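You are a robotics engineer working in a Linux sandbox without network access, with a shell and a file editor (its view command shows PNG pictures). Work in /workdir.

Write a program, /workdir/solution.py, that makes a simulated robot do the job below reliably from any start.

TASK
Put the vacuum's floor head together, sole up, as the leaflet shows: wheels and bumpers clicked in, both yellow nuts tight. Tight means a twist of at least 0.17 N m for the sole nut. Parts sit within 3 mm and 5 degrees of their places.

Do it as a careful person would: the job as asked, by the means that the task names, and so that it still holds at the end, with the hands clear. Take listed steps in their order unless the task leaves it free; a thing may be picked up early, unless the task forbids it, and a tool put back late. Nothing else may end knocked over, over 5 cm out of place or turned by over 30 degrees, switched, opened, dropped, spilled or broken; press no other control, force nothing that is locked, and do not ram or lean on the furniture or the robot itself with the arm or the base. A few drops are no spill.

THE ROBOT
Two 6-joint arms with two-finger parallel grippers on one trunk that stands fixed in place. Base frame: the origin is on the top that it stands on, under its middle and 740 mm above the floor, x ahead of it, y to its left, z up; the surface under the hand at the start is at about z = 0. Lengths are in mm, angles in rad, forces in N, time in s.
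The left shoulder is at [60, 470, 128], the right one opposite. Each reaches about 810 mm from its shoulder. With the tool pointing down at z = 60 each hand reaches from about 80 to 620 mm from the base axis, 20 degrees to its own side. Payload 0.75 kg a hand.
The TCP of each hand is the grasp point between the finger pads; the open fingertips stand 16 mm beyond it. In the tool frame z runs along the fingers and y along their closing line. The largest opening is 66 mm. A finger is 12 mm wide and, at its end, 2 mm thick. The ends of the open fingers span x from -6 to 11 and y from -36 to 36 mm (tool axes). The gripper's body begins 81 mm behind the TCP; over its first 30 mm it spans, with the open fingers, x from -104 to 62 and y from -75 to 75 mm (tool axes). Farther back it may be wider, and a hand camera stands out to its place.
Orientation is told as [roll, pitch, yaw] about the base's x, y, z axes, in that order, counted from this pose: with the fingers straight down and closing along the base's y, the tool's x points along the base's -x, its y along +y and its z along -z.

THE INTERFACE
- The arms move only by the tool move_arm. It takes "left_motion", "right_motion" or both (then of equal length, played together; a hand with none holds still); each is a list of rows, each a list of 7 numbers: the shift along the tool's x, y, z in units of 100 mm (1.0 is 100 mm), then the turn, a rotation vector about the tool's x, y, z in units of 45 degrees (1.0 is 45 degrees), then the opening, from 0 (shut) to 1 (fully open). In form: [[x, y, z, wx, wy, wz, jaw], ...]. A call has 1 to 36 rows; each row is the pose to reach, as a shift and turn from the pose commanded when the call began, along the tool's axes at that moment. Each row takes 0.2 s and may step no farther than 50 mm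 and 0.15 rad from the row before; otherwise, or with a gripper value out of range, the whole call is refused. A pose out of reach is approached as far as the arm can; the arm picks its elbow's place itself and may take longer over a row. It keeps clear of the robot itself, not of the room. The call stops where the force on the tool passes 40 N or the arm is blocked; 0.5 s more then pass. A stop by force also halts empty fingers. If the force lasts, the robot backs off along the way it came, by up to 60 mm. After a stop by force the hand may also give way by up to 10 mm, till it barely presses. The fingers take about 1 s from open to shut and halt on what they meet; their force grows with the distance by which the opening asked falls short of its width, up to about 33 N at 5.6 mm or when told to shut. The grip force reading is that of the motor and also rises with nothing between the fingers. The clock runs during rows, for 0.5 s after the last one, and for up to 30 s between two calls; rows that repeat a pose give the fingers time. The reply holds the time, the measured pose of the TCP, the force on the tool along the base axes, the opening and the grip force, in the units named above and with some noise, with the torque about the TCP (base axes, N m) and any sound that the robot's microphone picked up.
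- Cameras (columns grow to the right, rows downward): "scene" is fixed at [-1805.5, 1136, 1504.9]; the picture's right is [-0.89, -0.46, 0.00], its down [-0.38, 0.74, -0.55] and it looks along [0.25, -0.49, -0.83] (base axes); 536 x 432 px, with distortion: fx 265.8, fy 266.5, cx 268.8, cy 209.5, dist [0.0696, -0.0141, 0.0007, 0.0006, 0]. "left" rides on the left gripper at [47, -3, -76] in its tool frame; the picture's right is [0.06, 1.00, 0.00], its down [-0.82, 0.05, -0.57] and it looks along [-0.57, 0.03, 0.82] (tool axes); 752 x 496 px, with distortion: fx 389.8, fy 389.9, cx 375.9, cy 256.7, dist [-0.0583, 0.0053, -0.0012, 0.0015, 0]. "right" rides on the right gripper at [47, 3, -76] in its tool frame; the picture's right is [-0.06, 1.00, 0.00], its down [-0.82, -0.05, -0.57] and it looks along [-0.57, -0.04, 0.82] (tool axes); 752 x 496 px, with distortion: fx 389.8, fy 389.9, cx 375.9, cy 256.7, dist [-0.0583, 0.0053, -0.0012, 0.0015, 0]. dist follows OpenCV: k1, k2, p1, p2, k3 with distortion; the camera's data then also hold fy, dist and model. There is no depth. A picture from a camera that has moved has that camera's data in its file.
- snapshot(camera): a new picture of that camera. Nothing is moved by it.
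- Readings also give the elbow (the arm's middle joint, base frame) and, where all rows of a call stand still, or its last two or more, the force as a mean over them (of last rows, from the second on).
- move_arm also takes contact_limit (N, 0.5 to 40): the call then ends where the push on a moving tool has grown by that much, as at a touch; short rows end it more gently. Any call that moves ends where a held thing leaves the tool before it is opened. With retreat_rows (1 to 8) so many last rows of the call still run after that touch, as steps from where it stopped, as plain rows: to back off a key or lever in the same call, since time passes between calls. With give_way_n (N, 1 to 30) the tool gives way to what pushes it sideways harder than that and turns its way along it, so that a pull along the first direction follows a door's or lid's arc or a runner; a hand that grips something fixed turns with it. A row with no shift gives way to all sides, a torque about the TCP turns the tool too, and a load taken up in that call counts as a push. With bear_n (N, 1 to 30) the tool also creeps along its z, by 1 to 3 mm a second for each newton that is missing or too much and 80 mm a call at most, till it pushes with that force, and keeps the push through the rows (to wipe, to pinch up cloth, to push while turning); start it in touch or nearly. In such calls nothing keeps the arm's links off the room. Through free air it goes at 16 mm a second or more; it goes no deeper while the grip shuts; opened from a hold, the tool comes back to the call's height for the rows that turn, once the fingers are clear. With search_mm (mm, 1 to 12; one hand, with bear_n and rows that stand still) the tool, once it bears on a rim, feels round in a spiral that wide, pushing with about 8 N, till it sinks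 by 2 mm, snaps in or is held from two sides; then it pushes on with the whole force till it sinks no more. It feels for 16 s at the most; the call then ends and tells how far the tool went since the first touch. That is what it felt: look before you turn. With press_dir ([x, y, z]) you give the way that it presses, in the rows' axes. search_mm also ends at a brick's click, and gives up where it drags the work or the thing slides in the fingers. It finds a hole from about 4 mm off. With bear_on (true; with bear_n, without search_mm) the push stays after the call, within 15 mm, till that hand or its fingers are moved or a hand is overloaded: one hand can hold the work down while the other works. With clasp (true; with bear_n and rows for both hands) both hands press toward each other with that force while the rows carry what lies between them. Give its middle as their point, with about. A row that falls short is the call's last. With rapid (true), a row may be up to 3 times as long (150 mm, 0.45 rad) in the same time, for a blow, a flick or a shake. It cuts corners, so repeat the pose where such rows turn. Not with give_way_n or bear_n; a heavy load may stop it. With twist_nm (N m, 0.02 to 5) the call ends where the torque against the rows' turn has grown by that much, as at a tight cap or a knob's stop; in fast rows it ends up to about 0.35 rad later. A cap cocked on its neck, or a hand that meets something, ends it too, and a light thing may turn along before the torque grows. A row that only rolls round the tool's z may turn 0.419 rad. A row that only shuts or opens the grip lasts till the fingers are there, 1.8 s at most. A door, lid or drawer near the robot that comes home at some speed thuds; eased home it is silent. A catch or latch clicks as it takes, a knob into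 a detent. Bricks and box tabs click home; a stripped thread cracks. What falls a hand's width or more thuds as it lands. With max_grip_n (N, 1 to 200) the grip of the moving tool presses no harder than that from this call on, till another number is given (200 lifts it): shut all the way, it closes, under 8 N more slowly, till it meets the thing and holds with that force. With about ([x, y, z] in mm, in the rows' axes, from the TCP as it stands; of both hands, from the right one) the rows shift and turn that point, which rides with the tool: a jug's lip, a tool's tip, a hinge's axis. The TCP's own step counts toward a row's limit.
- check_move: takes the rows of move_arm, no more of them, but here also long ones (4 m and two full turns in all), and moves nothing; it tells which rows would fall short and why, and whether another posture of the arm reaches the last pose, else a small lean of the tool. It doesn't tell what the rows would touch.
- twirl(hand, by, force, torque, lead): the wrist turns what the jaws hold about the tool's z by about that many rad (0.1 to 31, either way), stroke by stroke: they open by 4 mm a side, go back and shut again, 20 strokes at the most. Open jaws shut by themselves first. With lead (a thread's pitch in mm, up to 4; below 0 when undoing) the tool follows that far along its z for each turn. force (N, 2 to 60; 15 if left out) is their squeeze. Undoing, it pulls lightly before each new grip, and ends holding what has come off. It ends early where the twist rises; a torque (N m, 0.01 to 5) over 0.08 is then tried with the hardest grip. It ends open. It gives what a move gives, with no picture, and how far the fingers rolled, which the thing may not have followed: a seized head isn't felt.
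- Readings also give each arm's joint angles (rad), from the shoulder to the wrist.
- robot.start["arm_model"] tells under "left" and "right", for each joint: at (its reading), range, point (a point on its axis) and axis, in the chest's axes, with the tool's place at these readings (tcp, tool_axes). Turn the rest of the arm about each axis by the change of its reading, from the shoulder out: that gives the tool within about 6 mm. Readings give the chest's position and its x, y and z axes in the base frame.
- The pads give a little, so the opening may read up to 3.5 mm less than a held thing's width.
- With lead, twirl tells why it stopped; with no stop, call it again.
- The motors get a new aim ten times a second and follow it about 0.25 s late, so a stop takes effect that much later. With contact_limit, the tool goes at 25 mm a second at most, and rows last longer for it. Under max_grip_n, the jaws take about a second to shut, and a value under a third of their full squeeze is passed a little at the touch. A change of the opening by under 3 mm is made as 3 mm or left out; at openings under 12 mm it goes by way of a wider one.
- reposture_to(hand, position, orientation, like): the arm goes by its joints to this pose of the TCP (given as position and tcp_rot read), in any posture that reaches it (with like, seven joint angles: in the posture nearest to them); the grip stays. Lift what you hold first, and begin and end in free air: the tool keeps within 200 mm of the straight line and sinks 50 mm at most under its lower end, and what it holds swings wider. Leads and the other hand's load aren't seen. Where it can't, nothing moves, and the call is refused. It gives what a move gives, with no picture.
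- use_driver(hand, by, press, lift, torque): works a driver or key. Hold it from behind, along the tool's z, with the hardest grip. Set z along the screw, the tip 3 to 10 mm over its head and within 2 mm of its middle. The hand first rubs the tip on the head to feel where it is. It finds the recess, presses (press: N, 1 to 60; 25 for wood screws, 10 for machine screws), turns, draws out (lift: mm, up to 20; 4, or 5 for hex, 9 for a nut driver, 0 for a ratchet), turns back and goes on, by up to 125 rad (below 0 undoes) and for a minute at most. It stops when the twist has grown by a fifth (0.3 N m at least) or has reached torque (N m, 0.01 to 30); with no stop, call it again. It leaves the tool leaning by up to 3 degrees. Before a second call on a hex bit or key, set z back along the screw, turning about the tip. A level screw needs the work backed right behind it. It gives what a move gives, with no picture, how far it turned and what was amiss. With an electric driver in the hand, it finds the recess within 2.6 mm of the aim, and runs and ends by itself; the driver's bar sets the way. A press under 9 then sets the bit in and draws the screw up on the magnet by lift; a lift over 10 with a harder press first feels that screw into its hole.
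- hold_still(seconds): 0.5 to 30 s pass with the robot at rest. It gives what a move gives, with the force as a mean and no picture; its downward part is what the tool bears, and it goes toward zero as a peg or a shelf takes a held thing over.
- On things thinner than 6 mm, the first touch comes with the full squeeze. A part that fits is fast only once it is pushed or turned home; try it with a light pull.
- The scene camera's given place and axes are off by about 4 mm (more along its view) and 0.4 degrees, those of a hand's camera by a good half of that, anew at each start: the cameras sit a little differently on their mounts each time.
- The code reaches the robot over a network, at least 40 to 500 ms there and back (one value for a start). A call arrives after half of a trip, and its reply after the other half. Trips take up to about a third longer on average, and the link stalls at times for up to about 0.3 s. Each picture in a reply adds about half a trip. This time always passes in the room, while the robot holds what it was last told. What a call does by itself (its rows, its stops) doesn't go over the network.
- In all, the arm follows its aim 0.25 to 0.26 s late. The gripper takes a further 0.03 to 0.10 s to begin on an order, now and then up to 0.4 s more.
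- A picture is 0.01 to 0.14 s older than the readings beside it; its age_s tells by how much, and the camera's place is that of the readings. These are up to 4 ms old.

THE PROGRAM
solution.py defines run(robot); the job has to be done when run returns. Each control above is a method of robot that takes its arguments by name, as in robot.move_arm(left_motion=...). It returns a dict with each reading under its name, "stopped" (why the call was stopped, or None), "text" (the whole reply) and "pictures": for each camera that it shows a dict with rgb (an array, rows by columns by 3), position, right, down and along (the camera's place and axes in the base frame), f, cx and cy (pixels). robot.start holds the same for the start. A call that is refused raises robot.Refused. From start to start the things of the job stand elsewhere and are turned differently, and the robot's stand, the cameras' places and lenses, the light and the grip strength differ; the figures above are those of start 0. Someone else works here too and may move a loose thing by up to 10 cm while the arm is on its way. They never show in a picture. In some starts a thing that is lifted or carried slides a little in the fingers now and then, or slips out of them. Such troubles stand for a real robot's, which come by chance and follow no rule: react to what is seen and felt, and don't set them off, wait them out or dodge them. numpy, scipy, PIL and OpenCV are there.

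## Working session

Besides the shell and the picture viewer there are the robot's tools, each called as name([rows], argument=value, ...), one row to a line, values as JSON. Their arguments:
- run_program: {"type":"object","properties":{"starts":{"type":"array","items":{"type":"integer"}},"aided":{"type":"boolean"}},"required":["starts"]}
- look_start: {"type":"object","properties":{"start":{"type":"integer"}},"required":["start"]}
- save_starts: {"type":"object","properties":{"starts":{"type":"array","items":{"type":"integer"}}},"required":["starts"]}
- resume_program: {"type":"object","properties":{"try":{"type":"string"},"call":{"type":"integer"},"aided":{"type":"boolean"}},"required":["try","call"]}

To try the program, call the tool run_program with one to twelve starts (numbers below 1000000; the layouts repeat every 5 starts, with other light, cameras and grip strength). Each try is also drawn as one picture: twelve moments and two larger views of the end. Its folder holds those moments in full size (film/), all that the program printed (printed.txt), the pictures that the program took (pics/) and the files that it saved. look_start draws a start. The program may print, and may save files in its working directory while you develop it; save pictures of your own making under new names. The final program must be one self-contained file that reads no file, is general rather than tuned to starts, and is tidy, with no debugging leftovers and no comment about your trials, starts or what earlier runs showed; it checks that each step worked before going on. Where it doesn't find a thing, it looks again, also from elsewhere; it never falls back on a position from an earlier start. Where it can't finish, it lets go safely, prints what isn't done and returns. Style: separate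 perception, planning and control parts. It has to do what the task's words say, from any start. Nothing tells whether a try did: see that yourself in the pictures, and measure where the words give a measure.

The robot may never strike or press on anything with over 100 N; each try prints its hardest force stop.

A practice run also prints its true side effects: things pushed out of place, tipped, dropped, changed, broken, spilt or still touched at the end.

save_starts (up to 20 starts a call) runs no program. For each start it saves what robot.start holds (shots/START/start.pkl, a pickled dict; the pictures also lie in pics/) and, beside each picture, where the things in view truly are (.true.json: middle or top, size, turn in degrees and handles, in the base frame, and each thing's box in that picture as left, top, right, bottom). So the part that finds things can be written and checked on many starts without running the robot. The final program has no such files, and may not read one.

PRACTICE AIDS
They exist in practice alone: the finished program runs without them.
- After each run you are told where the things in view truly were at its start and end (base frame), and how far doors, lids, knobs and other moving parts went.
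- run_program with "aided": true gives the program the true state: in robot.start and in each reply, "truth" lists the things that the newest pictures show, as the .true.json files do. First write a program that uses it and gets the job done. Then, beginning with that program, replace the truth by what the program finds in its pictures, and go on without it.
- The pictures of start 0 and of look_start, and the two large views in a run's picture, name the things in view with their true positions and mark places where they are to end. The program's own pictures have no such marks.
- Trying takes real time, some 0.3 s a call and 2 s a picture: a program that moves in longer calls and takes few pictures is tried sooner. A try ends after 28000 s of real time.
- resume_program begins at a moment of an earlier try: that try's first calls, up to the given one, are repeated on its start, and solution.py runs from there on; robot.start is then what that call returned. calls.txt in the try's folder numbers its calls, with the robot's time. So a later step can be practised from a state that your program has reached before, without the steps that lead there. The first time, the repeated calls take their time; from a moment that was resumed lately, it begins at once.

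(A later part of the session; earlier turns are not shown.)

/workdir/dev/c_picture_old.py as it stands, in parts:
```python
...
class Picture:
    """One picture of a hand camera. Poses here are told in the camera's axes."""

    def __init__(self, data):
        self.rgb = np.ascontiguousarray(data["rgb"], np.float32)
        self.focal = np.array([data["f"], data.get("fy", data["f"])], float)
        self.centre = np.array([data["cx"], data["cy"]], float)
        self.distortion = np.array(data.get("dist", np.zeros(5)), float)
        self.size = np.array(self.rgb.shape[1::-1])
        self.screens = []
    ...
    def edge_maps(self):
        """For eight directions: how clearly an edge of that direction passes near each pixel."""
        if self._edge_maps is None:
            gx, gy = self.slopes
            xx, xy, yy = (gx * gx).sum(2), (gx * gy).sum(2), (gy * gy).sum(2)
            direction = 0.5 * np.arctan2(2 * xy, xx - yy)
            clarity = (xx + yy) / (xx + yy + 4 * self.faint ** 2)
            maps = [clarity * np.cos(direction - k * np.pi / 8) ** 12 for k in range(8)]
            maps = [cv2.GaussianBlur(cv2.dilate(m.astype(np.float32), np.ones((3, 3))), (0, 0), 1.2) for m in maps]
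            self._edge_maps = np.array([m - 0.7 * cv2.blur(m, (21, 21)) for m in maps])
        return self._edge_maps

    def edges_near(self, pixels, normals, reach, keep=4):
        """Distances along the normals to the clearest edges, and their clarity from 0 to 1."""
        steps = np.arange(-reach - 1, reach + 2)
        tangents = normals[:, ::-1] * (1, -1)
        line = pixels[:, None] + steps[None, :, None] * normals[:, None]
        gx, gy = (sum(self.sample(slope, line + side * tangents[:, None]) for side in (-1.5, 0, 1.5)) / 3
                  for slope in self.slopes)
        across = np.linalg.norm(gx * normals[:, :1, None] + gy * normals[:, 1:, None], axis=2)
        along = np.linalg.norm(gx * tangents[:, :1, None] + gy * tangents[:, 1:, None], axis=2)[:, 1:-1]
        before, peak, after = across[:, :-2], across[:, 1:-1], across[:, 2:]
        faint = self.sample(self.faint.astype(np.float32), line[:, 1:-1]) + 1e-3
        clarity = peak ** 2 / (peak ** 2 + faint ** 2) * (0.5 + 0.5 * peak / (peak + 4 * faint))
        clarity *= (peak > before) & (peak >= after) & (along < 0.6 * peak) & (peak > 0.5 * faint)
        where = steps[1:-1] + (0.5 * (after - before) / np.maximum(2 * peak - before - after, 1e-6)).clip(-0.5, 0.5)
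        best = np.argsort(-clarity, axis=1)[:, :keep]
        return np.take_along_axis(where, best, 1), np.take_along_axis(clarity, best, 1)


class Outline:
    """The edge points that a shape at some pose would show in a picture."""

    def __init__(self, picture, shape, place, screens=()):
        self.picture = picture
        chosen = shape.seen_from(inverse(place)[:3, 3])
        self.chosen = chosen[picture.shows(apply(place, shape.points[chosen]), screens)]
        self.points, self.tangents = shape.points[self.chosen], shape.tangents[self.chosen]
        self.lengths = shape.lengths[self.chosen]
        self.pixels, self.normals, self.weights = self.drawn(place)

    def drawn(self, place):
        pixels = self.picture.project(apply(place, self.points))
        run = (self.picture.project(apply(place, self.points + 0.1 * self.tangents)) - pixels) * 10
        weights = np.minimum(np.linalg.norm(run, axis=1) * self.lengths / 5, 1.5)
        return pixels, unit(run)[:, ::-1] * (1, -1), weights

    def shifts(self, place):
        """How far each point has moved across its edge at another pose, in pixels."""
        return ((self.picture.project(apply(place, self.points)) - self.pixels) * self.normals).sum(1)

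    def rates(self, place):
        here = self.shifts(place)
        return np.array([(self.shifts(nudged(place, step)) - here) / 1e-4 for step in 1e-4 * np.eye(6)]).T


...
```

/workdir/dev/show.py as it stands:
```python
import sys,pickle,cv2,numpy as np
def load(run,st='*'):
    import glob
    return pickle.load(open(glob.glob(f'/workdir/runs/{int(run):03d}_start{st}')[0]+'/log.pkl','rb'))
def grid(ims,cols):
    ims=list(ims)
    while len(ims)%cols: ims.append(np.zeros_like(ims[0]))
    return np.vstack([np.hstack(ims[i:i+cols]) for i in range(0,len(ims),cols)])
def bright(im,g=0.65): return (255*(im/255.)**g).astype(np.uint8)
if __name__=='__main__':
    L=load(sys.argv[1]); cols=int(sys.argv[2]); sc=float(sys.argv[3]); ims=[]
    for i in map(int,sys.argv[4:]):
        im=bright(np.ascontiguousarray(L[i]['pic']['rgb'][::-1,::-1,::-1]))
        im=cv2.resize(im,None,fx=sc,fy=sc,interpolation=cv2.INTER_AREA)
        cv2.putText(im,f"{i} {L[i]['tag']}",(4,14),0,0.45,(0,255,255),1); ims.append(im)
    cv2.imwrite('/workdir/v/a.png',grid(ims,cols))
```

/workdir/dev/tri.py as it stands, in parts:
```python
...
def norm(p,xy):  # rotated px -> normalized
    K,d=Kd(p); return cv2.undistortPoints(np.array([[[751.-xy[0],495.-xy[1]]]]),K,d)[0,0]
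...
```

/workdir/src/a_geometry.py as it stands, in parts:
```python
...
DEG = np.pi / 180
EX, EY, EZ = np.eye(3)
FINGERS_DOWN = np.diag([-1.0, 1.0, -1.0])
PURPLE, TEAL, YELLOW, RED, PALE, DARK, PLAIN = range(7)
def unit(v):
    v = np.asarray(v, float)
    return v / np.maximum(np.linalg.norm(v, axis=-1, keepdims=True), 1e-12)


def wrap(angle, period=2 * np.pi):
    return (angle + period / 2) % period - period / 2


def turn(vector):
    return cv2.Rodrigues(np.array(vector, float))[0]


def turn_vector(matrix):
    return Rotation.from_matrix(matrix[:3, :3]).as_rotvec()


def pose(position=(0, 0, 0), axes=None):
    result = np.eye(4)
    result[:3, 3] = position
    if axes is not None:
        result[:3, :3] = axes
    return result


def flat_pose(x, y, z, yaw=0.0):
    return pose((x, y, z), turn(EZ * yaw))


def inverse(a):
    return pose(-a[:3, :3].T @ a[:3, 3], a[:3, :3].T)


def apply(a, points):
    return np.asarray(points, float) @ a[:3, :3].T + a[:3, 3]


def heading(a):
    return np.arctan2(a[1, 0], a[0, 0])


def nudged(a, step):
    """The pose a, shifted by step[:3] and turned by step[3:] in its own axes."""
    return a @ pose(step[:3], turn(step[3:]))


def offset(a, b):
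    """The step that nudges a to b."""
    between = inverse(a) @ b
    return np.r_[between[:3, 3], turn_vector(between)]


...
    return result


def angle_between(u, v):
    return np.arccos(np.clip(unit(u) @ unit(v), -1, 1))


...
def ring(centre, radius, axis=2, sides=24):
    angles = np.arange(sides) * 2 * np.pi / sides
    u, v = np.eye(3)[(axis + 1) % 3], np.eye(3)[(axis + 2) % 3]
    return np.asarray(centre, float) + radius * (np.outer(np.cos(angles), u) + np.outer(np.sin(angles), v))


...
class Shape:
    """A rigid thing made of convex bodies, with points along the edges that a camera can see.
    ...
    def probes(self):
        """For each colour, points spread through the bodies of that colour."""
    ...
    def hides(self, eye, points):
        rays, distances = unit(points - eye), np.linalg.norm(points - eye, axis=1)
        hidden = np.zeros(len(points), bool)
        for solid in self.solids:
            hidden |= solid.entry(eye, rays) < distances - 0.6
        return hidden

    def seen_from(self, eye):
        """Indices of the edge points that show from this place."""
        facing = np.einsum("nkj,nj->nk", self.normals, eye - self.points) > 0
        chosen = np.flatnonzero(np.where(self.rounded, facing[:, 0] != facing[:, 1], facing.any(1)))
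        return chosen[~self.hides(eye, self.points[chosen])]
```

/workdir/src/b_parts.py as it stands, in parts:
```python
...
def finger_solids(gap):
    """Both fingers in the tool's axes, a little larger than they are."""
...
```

```bash
cd /workdir && ls src && grep -c "" src/*.py && cat > src/c_picture.py <<'E'
# ======================================================================================
# Perception: pictures, and the fitting of known shapes to their edges
# ======================================================================================

HUES = {PURPLE: (280, 40, 0.12), TEAL: (177, 30, 0.25), YELLOW: (47, 16, 0.35), RED: (2, 15, 0.35)}


def ramp(values, low, high):
    return np.clip((values - low) / (high - low), 0, 1)


class Picture:
    """One picture of a hand camera. Poses here are told in the camera's axes."""

    def __init__(self, data):
        self.rgb = np.ascontiguousarray(data["rgb"], np.float32)
        self.focal = np.array([data["f"], data.get("fy", data["f"])], float)
        self.centre = np.array([data["cx"], data["cy"]], float)
        self.distortion = np.array(data.get("dist", np.zeros(5)), float)
        self.size = np.array(self.rgb.shape[1::-1])
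        smooth = cv2.GaussianBlur(self.rgb, (0, 0), 0.8)
        self.slopes = [cv2.Sobel(smooth, cv2.CV_32F, 1 - k, k) / 8 for k in (0, 1)]
        grain = np.median(np.linalg.norm(self.slopes[0][::3, ::3], axis=2))
        self.faint = np.float32(0.4 + 1.5 * grain) + 0.025 * cv2.GaussianBlur(self.rgb.mean(2), (0, 0), 3)

    def project(self, points):
        x, y = (points[..., :2] / np.maximum(points[..., 2:], 1.0)).clip(-1.6, 1.6).T
        k1, k2, p1, p2, k3 = self.distortion
        r2 = x * x + y * y
        gain = 1 + r2 * (k1 + r2 * (k2 + r2 * k3))
        bent = [x * gain + 2 * p1 * x * y + p2 * (r2 + 2 * x * x), y * gain + p1 * (r2 + 2 * y * y) + 2 * p2 * x * y]
        return np.array(bent).T * self.focal + self.centre

    def rays(self, pixels):
        flat = (np.asarray(pixels, float).reshape(-1, 1, 2) - self.centre) / self.focal
        flat = cv2.undistortPoints(flat, np.eye(3), self.distortion)[:, 0]
        return unit(np.c_[flat, np.ones(len(flat))])

    def shows(self, points, screens):
        """Which points lie within the frame and behind none of the screens, each a shape with its pose."""
        pixels = self.project(points)
        shown = (points[:, 2] > 20) & ((pixels > 3) & (pixels < self.size - 4)).all(1)
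        for shape, place in screens:
            if shown.any():
                back = inverse(place)
                shown[shown] = ~shape.hides(back[:3, 3], apply(back, points[shown]))
        return shown

    @staticmethod
    def sample(image, pixels):
        pixels = pixels.astype(np.float32)
        return cv2.remap(image, pixels[..., 0], pixels[..., 1], cv2.INTER_LINEAR)

    @cached_property
    def colour_maps(self):
        """For each colour: how much each pixel looks like it, judged against the grey of the surroundings."""
        smooth = cv2.GaussianBlur(self.rgb, (0, 0), 1.1)
        some = smooth[::4, ::4].reshape(-1, 3)
        greys = some[np.argsort(np.ptp(some, axis=1) / (some.max(1) + 1))[:len(some) * 3 // 4]]
        white = np.median(greys[greys.mean(1) >= np.median(greys.mean(1))], axis=0) + 1
        hue, saturation, value = cv2.split(cv2.cvtColor(smooth / white + 0.02, cv2.COLOR_RGB2HSV))
        maps = {colour: ramp(np.abs(wrap(hue - middle, 360)), width, width / 2) * ramp(saturation, least, least + 0.15)
                for colour, (middle, width, least) in HUES.items()}
        grey = ramp(saturation, 0.3, 0.2)
        ground = (grey * ramp(value, 0.55, 0.75) * ramp(value, 1.5, 1.3) + 1e-3)[::8, ::8]
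        level = cv2.GaussianBlur(ground * value[::8, ::8], (0, 0), 7) / cv2.GaussianBlur(ground, (0, 0), 7)
        brightness = value / cv2.resize(level, self.rgb.shape[1::-1])
        warmth = saturation * np.cos((hue - 38) * np.float32(DEG))
        maps[PALE] = ramp(brightness + 4 * warmth, 1.15, 1.45) * grey
        maps[DARK] = ramp(brightness, 0.87, 0.72) * (1 - np.maximum(maps[PURPLE], maps[TEAL]))
        return maps

    @cached_property
    def gates(self):
        """For each colour: where an edge of a body of that colour may lie."""
        return np.array([0.1 + 0.9 * cv2.dilate(self.colour_maps[colour], np.ones((7, 7))) if colour in HUES
                         else np.ones_like(self.faint) for colour in range(PLAIN + 1)], np.float32)

    @cached_property
    def edge_maps(self):
        """For eight directions: how clearly an edge of that direction passes near each pixel."""
        gx, gy = self.slopes
        xx, xy, yy = (gx * gx).sum(2), (gx * gy).sum(2), (gy * gy).sum(2)
        direction = 0.5 * np.arctan2(2 * xy, xx - yy)
        clarity = (xx + yy) / (xx + yy + 4 * self.faint ** 2)
        maps = [clarity * cv2.pow(np.cos(direction - np.float32(k * np.pi / 8)), 12) for k in range(8)]
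        maps = [cv2.GaussianBlur(cv2.dilate(m, np.ones((3, 3))), (0, 0), 1.2) for m in maps]
        return np.array([m - 0.7 * cv2.blur(m, (21, 21)) for m in maps])

    def cells(self, pixels):
        whole = pixels.round().astype(int).clip(0, self.size - 1)
        return whole[..., 1], whole[..., 0]

    def edges_near(self, pixels, normals, colours, reach, keep=4):
        """Distances along the normals to the clearest edges, and their clarity from 0 to 1."""
        steps = np.arange(-reach - 1, reach + 2)
        tangents = normals[:, ::-1] * (1, -1)
        line = pixels[:, None] + steps[None, :, None] * normals[:, None]
        gx, gy = (sum(self.sample(slope, line + side * tangents[:, None]) for side in (-1.5, 0, 1.5)) / 3
                  for slope in self.slopes)
        across = np.linalg.norm(gx * normals[:, :1, None] + gy * normals[:, 1:, None], axis=2)
        along = np.linalg.norm(gx * tangents[:, :1, None] + gy * tangents[:, 1:, None], axis=2)[:, 1:-1]
        before, peak, after = across[:, :-2], across[:, 1:-1], across[:, 2:]
        rows, columns = self.cells(line[:, 1:-1])
        faint = self.faint[rows, columns]
        clarity = peak ** 2 / (peak ** 2 + faint ** 2) * (0.5 + 0.5 * peak / (peak + 4 * faint))
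        clarity *= (peak > before) & (peak >= after) & (along < 0.6 * peak) & (peak > 0.5 * faint)
        clarity *= self.gates[colours[:, None], rows, columns]
        where = steps[1:-1] + (0.5 * (after - before) / np.maximum(2 * peak - before - after, 1e-6)).clip(-0.5, 0.5)
        best = np.argsort(-clarity, axis=1)[:, :keep]
        return np.take_along_axis(where, best, 1), np.take_along_axis(clarity, best, 1)


class Outline:
    """The edge points that a shape at some pose would show in a picture."""

    def __init__(self, picture, shape, place, screens):
        self.picture = picture
        chosen = shape.seen_from(inverse(place)[:3, 3])
        chosen = chosen[picture.shows(apply(place, shape.points[chosen]), screens)]
        self.points, self.tangents = shape.points[chosen], shape.tangents[chosen]
        self.lengths, self.colours = shape.lengths[chosen], shape.colours[chosen]
        self.pixels, self.normals, self.weights = self.drawn(place)

    def drawn(self, place):
        pixels = self.picture.project(apply(place, self.points))
        run = (self.picture.project(apply(place, self.points + 0.1 * self.tangents)) - pixels) * 10
        weights = np.minimum(np.linalg.norm(run, axis=1) * self.lengths / 5, 1.5)
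        return pixels, unit(run)[:, ::-1] * (1, -1), weights

    def shifts(self, place):
        """How far each point has moved across its edge at another pose, in pixels."""
        return ((self.picture.project(apply(place, self.points)) - self.pixels) * self.normals).sum(1)

    def rates(self, place):
        return np.array([self.shifts(nudged(place, step)) / 1e-4 for step in 1e-4 * np.eye(6)]).T


class Fit:
    """A shape's pose fitted to a picture, under a guess with a covariance (its spread).

    match is the share of the outline that lies on edges, amount the outline's length; information and pull
    are the curvature and the slope of the picture's own evidence at the fitted pose."""

    def __init__(self, picture, shape, guess, spread, start, screens, widths=(3.0, 1.5, 0.8)):
        self.place, self.match, self.amount, self.extent, self.focus = start, 0.0, 0.0, 1.0, np.zeros(3)
        self.information, self.pull = np.zeros((6, 6)), np.zeros(6)
        belief = np.linalg.inv(spread)
        for width in widths:
            outline = Outline(picture, shape, self.place, screens)
            if outline.weights.sum() < 6:
                self.match = 0.0
                break
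            where, clarity = picture.edges_near(outline.pixels, outline.normals, outline.colours, int(3 * width) + 1)
            rates = outline.rates(self.place)
            for _ in range(6):
                gaps = where - outline.shifts(self.place)[:, None]
                likeness = clarity * np.exp(-0.5 * (gaps / width) ** 2)
                shares = clarity * likeness / (likeness.sum(1, keepdims=True) + 0.15)
                shares *= outline.weights[:, None] / (1.2 + 0.4 * width) ** 2
                self.information = rates.T @ (rates * shares.sum(1, keepdims=True))
                pull = rates.T @ (shares * gaps).sum(1)
                step = np.linalg.solve(self.information + belief, pull + belief @ offset(self.place, guess))
                self.place = nudged(self.place, step)
                self.pull = pull - self.information @ step
            self.amount = outline.weights.sum()
            self.match = outline.weights @ (clarity * np.exp(-0.5 * (gaps / 1.2) ** 2)).max(1) / self.amount
            self.extent, self.focus = np.ptp(outline.pixels, axis=0).max() + 1, outline.points.mean(0)
        away = offset(guess, self.place)
        self.merit = self.match * self.amount / (self.amount + 10) - 0.003 * away @ belief @ away


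def likely_poses(picture, shape, guess, spread, screens, count):
    """Scans the poses that the spread allows; gives the few whose outline meets most edges."""
    outline = Outline(picture, shape, guess, screens)
    if len(outline.points) < 8:
        return []
    random = np.random.default_rng(0)
    some = random.permutation(len(outline.points))[:260]
    middle = outline.points.mean(0)
    tries = [guess] + [nudged(guess, step) for step in random.multivariate_normal(np.zeros(6), spread, 60)]
    moves = picture.project(np.array([apply(place, outline.points[some]) for place in tries])) - outline.pixels[some]
    reach = int(np.clip(3.2 * moves.mean(1).std(0).max(), 6, 70))
    warp = (moves - moves.mean(1, keepdims=True)).std()
    maps = np.pad(picture.edge_maps, ((0, 0), (reach, reach), (reach, reach)))
    windows = np.lib.stride_tricks.sliding_window_view(maps, (2 * reach + 1,) * 2, axis=(1, 2))[..., ::2, ::2]
    found = []
    for place, move in zip(tries[:int(np.clip(4 * warp ** 2, 1, 61))], moves):
        pixels, normals, weights = (values[some] for values in outline.drawn(place))
        rows, columns = picture.cells(pixels - move.mean(0))
        directions = (np.arctan2(normals[:, 1], normals[:, 0]) * 8 / np.pi).round().astype(int) % 8
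        scores = np.tensordot(weights.astype(np.float32), windows[directions, rows, columns], 1) / weights.sum()
        peaks = np.argwhere(scores == cv2.dilate(scores, np.ones((5, 5))))
        for row, column in peaks[np.argsort(-scores[tuple(peaks.T)])[:3]]:
            centre = apply(place, middle)
            goal = picture.project(centre) - move.mean(0) + (2 * column - reach, 2 * row - reach)
            shift = picture.rays(goal)[0] * np.linalg.norm(centre) - centre
            found.append((scores[row, column], pose(shift) @ place))
    chosen = []
    for _, place in sorted(found, key=lambda item: -item[0])[:30]:
        pixels = picture.project(apply(place, outline.points[some]))
        if all(np.abs(pixels - other).mean() > 2.5 for _, other in chosen):
            chosen.append((place, pixels))
    return [place for place, _ in chosen[:count]]


def fit_shape(picture, shape, guess, spread, screens, count=3):
    starts = [guess] + likely_poses(picture, shape, guess, spread, screens, count)
    best = max((Fit(picture, shape, guess, spread, start, screens) for start in starts), key=lambda fit: fit.merit)
    again = Fit(picture, shape, guess, spread, best.place, screens, widths=(2.0, 1.2, 0.8))
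    return again if again.merit > best.merit - 0.005 else best


def colours_agree(picture, kind, place, screens):
    """Whether what shows of a part at this pose has the part's colours."""
    for colour, least in kind.colours.items():
        points = apply(place, kind.shape.probes[colour])
        points = points[picture.shows(points, screens)]
        if len(points) > 10 and picture.colour_maps[colour][picture.cells(picture.project(points))].mean() < least:
            return False
    return True


def poses_by_colour(picture, kind, camera, lie, spots, screens, count):
    """The few poses, among these spots and all turns about the upright, at which a part's colours fit best.

    lie is its pose at the spot (0, 0); camera, spots and the result are in the base frame."""
    back, shape = inverse(camera), kind.shape
    coarse = np.stack(np.meshgrid(*(np.arange(4, size + 4, 8) for size in picture.size)), axis=-1)
    free = picture.shows(150 * picture.rays(coarse), screens).reshape(coarse.shape[:2])
    free[[0, -1]] = free[:, [0, -1]] = False

    def share(colour, points, unseen):
        rows, columns = picture.cells(picture.project(apply(back, spots[:, None] + points)))
        return np.where(free[rows // 8, columns // 8], picture.colour_maps[colour][rows, columns], unseen).mean(1)

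    main = next(iter(kind.colours))
    middle = apply(lie, shape.middle)
    if shape.radius < 40:
        spots = spots[share(main, ring(middle, 4, sides=4), 0) > 0.3]
        around = share(main, ring(middle, shape.radius + 5, sides=12), 0.3)
    else:
        spots = spots[::3][share(main, ring(middle, 22, sides=8), 0.2)[::3] > 0.15]
        around = 0
    if not len(spots):
        return []
    found = []
    for yaw in np.arange(0, 2 * np.pi / (kind.twins if abs(lie[2, 2]) > 0.99 else 1), 8 / shape.radius):
        place = flat_pose(0, 0, 0, yaw) @ lie
        shares = [share(colour, apply(place, shape.probes[colour][:60]), least / 2) for colour, least in kind.colours.items()]
        scores = (shares[0] - around) * np.prod([0.5 + 0.5 * ramp(part, 0, 2 * least)
                                                 for part, least in zip(shares, kind.colours.values())], axis=0)
        found += [(scores[k], pose(spots[k]) @ place) for k in np.argsort(-scores)[:40] if scores[k] > 0.15]
    chosen = []
    for _, place in sorted(found, key=lambda item: -item[0]):
        steps = [offset(other, place) for other in chosen]
        close = [step for step in steps if np.linalg.norm(step[:3]) < shape.radius]
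        if len(close) < 3 and all(np.linalg.norm(step[3:]) > 30 * DEG or np.linalg.norm(step[:3]) > 25 for step in close):
            chosen.append(place)
        if len(chosen) == count:
            break
    return chosen


E
cat > src/d_world.py <<'E'
# ======================================================================================
# Perception: one Kalman filter over the arms' errors, the cameras' mounts and all parts
# ======================================================================================

class Kinematics:
    """An arm's joints: waist, shoulder, elbow, forearm roll, wrist pitch and tool roll, zero when stretched up."""

    LIMITS = np.array([(-172, 172), (-90, 80), (8, 164), (-172, 172), (8, 123), (-172, 172)]) * DEG

    def __init__(self, model, chest):
        shoulder, elbow, wrist = np.array(model["point"], float)[[1, 3, 5]]
        self.shoulder = shoulder + np.round(chest)
        self.lengths = np.linalg.norm([elbow - shoulder, wrist - elbow, model["tcp"] - wrist], axis=1)

    def chain(self, joints):
        """The tool's pose, and how a turn of each joint moves the base frame's origin and axes."""
        upper, fore, hand = self.lengths
        at, twists = pose(self.shoulder), []
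        for angle, axis, length in zip(joints, (EZ, EY, EY, EZ, EY, EZ), (0, upper, fore, 0, hand, 0)):
            twists.append(adjoint(at)[:, 3:] @ axis)
            axes = turn(axis * angle)
            at = at @ pose(axes[:, 2] * length, axes)
        return at, np.array(twists).T

    def forward(self, joints):
        return self.chain(joints)[0]

    def rates(self, joints, point=(0, 0, 0)):
        """How each joint shifts a point of the tool and turns the tool, in base axes."""
        tool, twists = self.chain(joints)
        return adjoint(pose(-apply(tool, point))) @ twists

    def solve(self, tool):
        upper, fore, hand = self.lengths
        x, y, height = tool[:3, 3] - hand * tool[:3, 2] - self.shoulder
        elbow = np.arccos(np.clip((x * x + y * y + height ** 2 - upper ** 2 - fore ** 2) / (2 * upper * fore), -1, 1))
        shoulder = np.arctan2(np.hypot(x, y), height) - np.arctan2(fore * np.sin(elbow), upper + fore * np.cos(elbow))
        waist = np.arctan2(y, x)
        wrist = (turn(EZ * waist) @ turn(EY * (shoulder + elbow))).T @ tool[:3, :3]
        return np.array([waist, shoulder, elbow, np.arctan2(wrist[1, 2], wrist[0, 2]),
                         np.arccos(np.clip(wrist[2, 2], -1, 1)), np.arctan2(wrist[2, 1], -wrist[2, 0])])

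    def margin(self, joints):
        return np.minimum(joints - self.LIMITS[:, 0], self.LIMITS[:, 1] - joints).min()


def spread_of(shift, degrees):
    """The covariance of a pose that is unsure by so many mm along, and degrees about, its axes."""
    return np.diag(np.r_[np.broadcast_to(shift, 3), np.broadcast_to(degrees, 3) * DEG] ** 2)


class Frame:
    """A pose that the filter estimates, relative to another frame or, with no parent, to the base."""

    def __init__(self, parent, local):
        self.parent, self.local, self.slot = parent, local, None

    @property
    def place(self):
        return self.local if self.parent is None else self.parent.place @ self.local

    def twists(self):
        return adjoint(self.place)

    def correct(self, step):
        self.local = nudged(self.local, step)


class Joints(Frame):
    """The tool's pose by the joints' readings; what is estimated is how far each reading is off."""

    def __init__(self, kinematics, read):
        super().__init__(None, kinematics.forward(read))
        self.kinematics, self.read, self.errors = kinematics, read, np.zeros(6)

    def twists(self):
        return self.kinematics.chain(self.read + self.errors)[1]

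    def correct(self, step):
        self.errors = self.errors + step
        self.follow(self.read)

    def follow(self, read):
        self.read, self.local = read, self.kinematics.forward(read + self.errors)


class Thing(Frame):
    def __init__(self, kind, parent, local):
        super().__init__(parent, local)
        self.kind, self.seat = kind, None


class Filter:
    def __init__(self):
        self.frames, self.covariance = [], np.zeros((0, 0))

    def add(self, frame, spread):
        frame.slot = slice(len(self.covariance), len(self.covariance) + 6)
        self.covariance = np.pad(self.covariance, (0, 6))
        self.frames.append(frame)
        self.loosen(frame, spread)
        return frame

    def loosen(self, frame, spread):
        self.covariance[frame.slot, frame.slot] += spread

    def fade(self, frame, kept, spread):
        """Lets a frame fall back toward no offset, with the given spread in the long run."""
        frame.local = nudged(np.eye(4), kept * offset(np.eye(4), frame.local))
        self.covariance[frame.slot] *= kept
        self.covariance[:, frame.slot] *= kept
        self.loosen(frame, (1 - kept ** 2) * spread)

    def _rates(self, viewer, frame):
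        rates = np.zeros((6, len(self.covariance)))
        for link, sign in ((frame, 1), (viewer, -1)):
            while link is not None:
                rates[:, link.slot] += sign * link.twists()
                link = link.parent
        return adjoint(inverse(frame.place)) @ rates

    def relative(self, viewer, frame):
        """A frame's pose in the axes of another one (None: the base), and its spread."""
        rates = self._rates(viewer, frame)
        return frame.place if viewer is None else inverse(viewer.place) @ frame.place, rates @ self.covariance @ rates.T

    def attach(self, frame, parent):
        change = np.eye(len(self.covariance))
        change[frame.slot] = self._rates(parent, frame)
        frame.local, frame.parent = self.relative(parent, frame)[0], parent
        self.covariance = change @ self.covariance @ change.T

    def fuse(self, viewer, frame, place, information, pull=0.0):
        """Takes in the evidence that the frame lies at this place in the viewer's axes."""
        guess, spread = self.relative(viewer, frame)
        coupling = self.covariance @ self._rates(viewer, frame).T
        gain = coupling @ np.linalg.inv(np.eye(6) + information @ spread)
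        step = gain @ (pull + information @ offset(guess, place))
        self.covariance -= gain @ information @ coupling.T
        self.covariance = (self.covariance + self.covariance.T) / 2
        for each in self.frames:
            each.correct(step[each.slot])


class Hand:
    """What is known of one gripper: where it truly is, where its camera sits, how far it is open."""

    JOINT_ERRORS = np.diag((np.array([1.0, 1.2, 1.2, 4.0, 4.0, 4.0]) * DEG) ** 2)
    SLACK = spread_of((0.4, 0.4, 0.6), 0.2)

    def __init__(self, side, start, belief):
        self.side, self.belief = side, belief
        self.kinematics = Kinematics(start["arm_model"][side], start["chest position"])
        read, data = self.pose_in(start), start["pictures"][side]
        camera = pose(data["position"], turn(turn_vector(np.c_[data["right"], data["down"], data["along"]])))
        self.joints = belief.add(Joints(self.kinematics, self.kinematics.solve(read)), self.JOINT_ERRORS)
        self.tool = belief.add(Frame(self.joints, np.eye(4)), self.SLACK)
        self.camera = belief.add(Frame(self.tool, inverse(read) @ camera), spread_of(2.5, 0.4))
        self.fingers = belief.add(Thing(FINGERS, self.tool, np.eye(4)), spread_of(0.4, 0.3))
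        self.gap = start[side + "_finger_gap"]

    def pose_in(self, reply):
        return pose(reply[self.side + "_position"],
                    Rotation.from_euler("xyz", reply[self.side + "_tcp_rot"]).as_matrix() @ FINGERS_DOWN)

    def follow(self, reply):
        read = self.kinematics.solve(self.pose_in(reply))
        self.belief.fade(self.tool, np.exp(-np.linalg.norm(read - self.joints.read) / 0.8), self.SLACK)
        self.joints.follow(read)
        self.gap = reply[self.side + "_finger_gap"]

    def joints_for(self, tool):
        """The readings at which the tool truly has this pose."""
        read = self.kinematics.solve(tool @ inverse(self.tool.local)) - self.joints.errors
        return np.r_[read[:5], wrap(read[5])]


class World:
    """Everything that is known of the scene, and the pictures by which it is kept up."""

    SEEN, FOUND = 0.2, 0.27
    BENCH = np.array([(x, y, 0.0) for x in np.arange(-60, 370, 4) for y in np.arange(-456, 457, 4)])

    def __init__(self, robot):
        self.robot, self.belief, self.things = robot, Filter(), []
        self.hands = {side: Hand(side, robot.start, self.belief) for side in ("left", "right")}
        for side, hand in self.hands.items():
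            if hand.gap > WIDEST - 0.5:
                View(self, hand, robot.start["pictures"][side]).track(hand.fingers, drift=None)

    @property
    def shell(self):
        return next(iter(self.all_of(SHELL)), None)

    def all_of(self, kind):
        return [thing for thing in self.things if thing.kind is kind]

    def follow(self, reply):
        for hand in self.hands.values():
            hand.follow(reply)

    def view(self, hand):
        return View(self, hand, self.robot.snapshot(camera=hand.side)["pictures"][hand.side])

    def disturb(self, thing, shift, degrees):
        self.belief.loosen(thing, unrest(thing, shift, degrees))


def unrest(thing, shift, degrees):
    """A spread that is given along and about the base's axes, in a thing's own axes."""
    axes = adjoint(pose(axes=thing.place[:3, :3].T))
    if thing.kind.round_about is not None:
        axes[3 + thing.kind.round_about] *= 0.01
    return axes @ spread_of(shift, degrees) @ axes.T


class View:
    """A picture, and the drawing of what it shows into the world."""

    def __init__(self, world, hand, data):
        self.world, self.belief, self.camera, self.picture = world, world.belief, hand.camera, Picture(data)
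        self.grippers = [(Shape(finger_solids(each.gap)), each.fingers) for each in world.hands.values()]

    def screens(self, thing):
        """What may stand in the way of a thing."""
        back = inverse(self.camera.place)
        others = [(other.kind.shape, other) for other in self.world.things if other is not thing]
        middle = apply(back @ thing.place, thing.kind.shape.middle)
        result = []
        for shape, frame in self.grippers + others:
            centre = apply(back @ frame.place, shape.middle)
            nearest = middle * np.clip(centre @ middle / (middle @ middle), 0, 1)
            if frame is not thing and np.linalg.norm(centre - nearest) < shape.radius + thing.kind.shape.radius + 20:
                result.append((shape, back @ frame.place))
        return result

    def fit(self, thing, extra, count=3):
        guess, spread = self.belief.relative(self.camera, thing)
        screens = self.screens(thing)
        fit = fit_shape(self.picture, thing.kind.shape, guess, spread + extra, screens, count)
        if not colours_agree(self.picture, thing.kind, fit.place, screens):
            fit.merit /= 2
        return fit

    def believe(self, thing, fit):
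        """Fuses a fit, allowing for edges that show a little off their true place."""
        sight = fit.focus - inverse(fit.place)[:3, 3]
        floor = spread_of(0.1, 0.03)
        floor[:3, :3] += np.outer(sight, sight) * (0.8 / fit.extent) ** 2
        damping = np.linalg.inv(np.eye(6) + fit.information @ floor)
        self.belief.fuse(self.camera, thing, fit.place, damping @ fit.information, damping @ fit.pull)

    def track(self, thing, drift=((4, 4, 1), (0.5, 0.5, 3))):
        """Measures a thing anew, at or near its place; tells whether it was seen."""
        fit = self.fit(thing, unrest(thing, 0.3, 0.2), count=2)
        if drift is not None:
            moved = self.fit(thing, unrest(thing, *drift))
            if moved.merit > max(1.1 * fit.merit + 0.01, World.FOUND):
                self.world.disturb(thing, *drift)
                fit = moved
        if fit.merit > World.SEEN:
            self.believe(thing, fit)
        return fit.merit > World.SEEN

    def discover(self, kind, wanted=1, lies=None):
        """Looks for parts of a kind that the world doesn't know of yet, and adds them."""
        back = inverse(self.camera.place)
        fingers = [(shape, back @ frame.place) for shape, frame in self.grippers]
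        known = [thing.place[:2, 3] for thing in self.world.all_of(kind)]
        spots = World.BENCH
        for at in known:
            spots = spots[np.linalg.norm(spots[:, :2] - at, axis=1) > 16]
        doubt = (6, 6, 2), (1.5, 1.5, max(4, 300 / kind.shape.radius))
        sightings = []
        for lie in lies or [flat_pose(0, 0, kind.rest)]:
            for place in poses_by_colour(self.picture, kind, self.camera.place, lie, spots, fingers, 3 + 3 * wanted):
                thing = Thing(kind, None, place)
                sightings.append((self.fit(thing, unrest(thing, *doubt), count=2), thing))
        found = []
        for fit, thing in sorted(sightings, key=lambda item: -item[0].merit):
            at = apply(inverse(back), fit.place[:3, 3])[:2]
            if len(found) < wanted and fit.merit > World.FOUND and all(np.linalg.norm(at - other) > 12 for other in known):
                known.append(at)
                self.world.things.append(self.belief.add(thing, unrest(thing, *doubt)))
                found.append(thing)
                self.believe(thing, fit)
        return found


E
python3 - <<'E'
p='/workdir/src/a_geometry.py'; s=open(p).read()
s=s.replace('''def angle_between(''','''def adjoint(a):
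    """Turns a small step in the axes of the pose a into the same motion in the outer axes."""
    x, y, z = a[:3, 3]
    result = np.zeros((6, 6))
    result[:3, :3] = result[3:, 3:] = a[:3, :3]
    result[:3, 3:] = np.array([(0, -z, y), (z, 0, -x), (-y, x, 0)]) @ a[:3, :3]
    return result


def angle_between(''')
open(p,'w').write(s)
p='/workdir/src/d_world.py'; s=open(p).read()
s=s.replace('''            while link is not None:
                rates''','''            while link is not None and link.slot is not None:
                rates''')
open(p,'w').write(s)
E
cat > dev/lib.py <<'E'
import sys,glob,time,pickle
sys.path.insert(0,'/workdir/dev')
from show import load,grid,bright
for _f in sorted(glob.glob('/workdir/src/*.py')): exec(compile(open(_f).read(),_f,'exec'))
np.set_printoptions(precision=2,suppress=True,linewidth=190)
def overlay(view,things,scale=1):
    im=bright(view.picture.rgb[::-1,::-1,::-1].astype(np.uint8)); im=cv2.resize(im,None,fx=scale,fy=scale,interpolation=cv2.INTER_AREA)
    for t in things:
        o=Outline(view.picture,t.kind.shape,inverse(view.camera.place)@t.place,view.screens(t))
        for q in ((751,495)-o.pixels+.5)*scale-.5: cv2.circle(im,(int(q[0]*16),int(q[1]*16)),6,(0,255,0),-1,cv2.LINE_AA,4)
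    return im
def pp(T): return f"({T[0,3]:.1f},{T[1,3]:.1f},{T[2,3]:.1f}|"+",".join(f"{a:.1f}" for a in Rotation.from_matrix(T[:3,:3]).as_euler('xyz',True))+")"
E
cat > /tmp/t1.py <<'E'
exec(open('/workdir/dev/lib.py').read())
class R: start=pickle.load(open('/workdir/shots/0/start.pkl','rb'))
t0=time.time(); W=World(R); print('init',time.time()-t0,[pp(h.camera.local) for h in W.hands.values()])
of=View.fit
def f(s,t,e,count=3):
    r=of(s,t,e,count); M.append(round(r.merit,2)); return r
View.fit=f
L=load(4); ims=[]
for i,kinds in [(3,[SHELL]),(4,[]),(5,[]),(6,[PLATE,NUT]),(7,[]),(12,[]),(13,[]),(10,[ROLL,WHEEL,BUMPER,NUT,PLATE]),(11,[BLOCK])]:
    l=L[i]; W.follow(l['read']); h=W.hands[l['side']]; v=View(W,h,l['pic']); seen=[]
    for t in [h.fingers]+W.things:
        M=[];t0=time.time()
        if v.track(t,**({'drift':None} if t is h.fingers else {})): seen.append(t)
        if max(M)>0: print(i,t.kind.name,np.array(M),pp(t.local),f'{time.time()-t0:.1f}s')
    for k in kinds:
        M=[];t0=time.time(); n=v.discover(k,max(1,len(k.seats))); seen+=n; print(i,'discover',k.name,np.array(M),[pp(t.place) for t in n],f'{time.time()-t0:.1f}s')
        if k is SHELL: W.belief.fuse(None,n[0],flat_pose(*n[0].place[:2,3],0,heading(n[0].place)),np.linalg.inv(spread_of((1e3,1e3,.1),(.05,.05,1e3))))
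    ims.append(overlay(v,seen,.8))
for h in W.hands.values(): print(h.joints.errors/DEG,np.sqrt(np.diag(W.belief.covariance)[h.joints.slot])/DEG,pp(h.camera.local))
cv2.imwrite('/workdir/v/a.png',grid(ims,3))
E
python3 /tmp/t1.py
```

```text
a_geometry.py
b_parts.py
c_picture.py
src/a_geometry.py:202
src/b_parts.py:151
src/c_picture.py:177
init 0.3172781467437744 ['(46.2,-4.9,-74.5|-35.1,0.0,86.4)', '(44.2,0.1,-76.4|-35.0,-0.2,93.7)']
3 fingers [0.62] (0.1,0.1,0.0|0.0,-0.1,-0.1) 0.1s
3 discover shell [0.58 0.57 0.21 0.05 0.05 0.02] ['(118.2,10.0,-0.0|-1.0,2.3,-88.9)'] 4.5s
4 fingers [0.7] (0.1,0.1,0.0|0.1,-0.1,-0.1) 0.1s
4 shell [0.55 0.57] (118.1,-4.2,-0.4|-0.1,-0.0,-87.1) 0.3s
5 fingers [0.7] (0.2,0.1,0.3|0.0,-0.2,-0.1) 0.1s
5 shell [0.56 0.57] (119.7,-5.9,-0.4|-0.1,-0.0,-87.3) 0.3s
6 fingers [0.69] (0.2,0.3,0.3|0.1,-0.1,-0.1) 0.1s
6 shell [0.55 0.57] (118.5,-6.3,-0.4|-0.1,-0.0,-87.6) 0.2s
6 discover sole plate [0.56 0.52 0.43 0.05 0.09 0.02] ['(159.6,-275.2,20.9|0.2,0.4,1.0)'] 7.2s
6 discover nut [0.34 0.41] ['(219.1,-336.1,3.7|0.0,-0.1,0.0)', '(140.2,-337.2,3.6|-0.2,0.1,-0.0)'] 0.1s
7 fingers [0.69] (0.1,0.4,0.3|0.0,-0.1,-0.1) 0.1s
7 shell [0.56 0.57] (117.7,-6.7,-0.4|-0.1,-0.0,-87.5) 0.3s
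7 sole plate [0.54 0.55] (159.2,-275.9,20.5|0.2,-0.1,0.8) 0.2s
12 fingers [0.69] (0.0,0.0,-0.0|0.1,0.0,0.1) 0.1s
12 shell [0.54 0.47] (121.1,-7.2,-0.4|-0.1,-0.0,-87.8) 0.6s
12 sole plate [0.43 0.44] (161.6,-276.2,21.4|0.2,0.1,0.3) 0.2s
13 fingers [0.58] (0.0,0.0,-0.0|-0.1,0.1,0.1) 0.1s
13 shell [0.48 0.5 ] (124.5,-6.4,-0.4|-0.1,-0.0,-88.2) 0.4s
10 fingers [0.71] (0.0,-0.2,-0.0|0.1,-0.1,0.1) 0.1s
10 shell [0.45 0.49] (126.2,-5.5,-0.4|-0.1,-0.0,-88.4) 0.2s
10 discover brush roll [0.22 0.46 0.23 0.06 0.06 0.03] ['(140.6,234.5,26.3|-0.0,-0.7,-177.7)'] 3.0s
10 discover wheel [0.29 0.29 0.17 0.32 0.16 0.16] ['(182.4,320.2,26.2|0.0,-0.3,93.2)', '(117.5,317.8,25.6|-0.1,-0.7,92.1)'] 0.6s
10 discover bumper [0.57 0.55 0.2 ] ['(248.5,318.4,3.5|-0.2,0.2,92.2)'] 0.2s
10 discover nut [] [] 0.0s
10 discover sole plate [0.03 0.03 0.05 0.05 0.13 0.04] [] 7.3s
11 fingers [0.61] (-0.2,0.2,0.1|0.0,-0.1,0.1) 0.1s
11 shell [0.5  0.51] (126.9,-5.0,-0.4|-0.1,-0.0,-88.4) 0.3s
11 brush roll [0.4 0.4] (142.8,234.7,24.6|-0.0,-1.8,-177.7) 0.1s
11 wheel [0.29 0.31] (181.9,320.2,26.4|0.0,-0.6,93.6) 0.1s
11 wheel [0.41 0.44] (118.3,318.5,23.5|-0.1,-0.5,92.2) 0.1s
11 bumper [0.57 0.58] (249.7,319.2,1.3|-0.0,0.3,92.6) 0.1s
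11 discover bearing block [0.55 0.52 0.52 0.51 0.19 0.17 0.17 0.5  0.2 ] ['(44.3,284.9,4.1|0.1,1.0,99.3)'] 0.7s
[-0.71  0.72 -0.7   2.38  0.33 -4.02] [0.11 0.15 0.21 0.14 0.2  0.3 ] (46.2,-4.8,-74.3|-35.3,0.1,86.4)
[ 0.44  0.7  -0.32 -2.59  0.24  0.57] [0.1  0.14 0.21 0.13 0.18 0.29] (44.3,0.4,-76.1|-35.0,-0.2,93.7)
```

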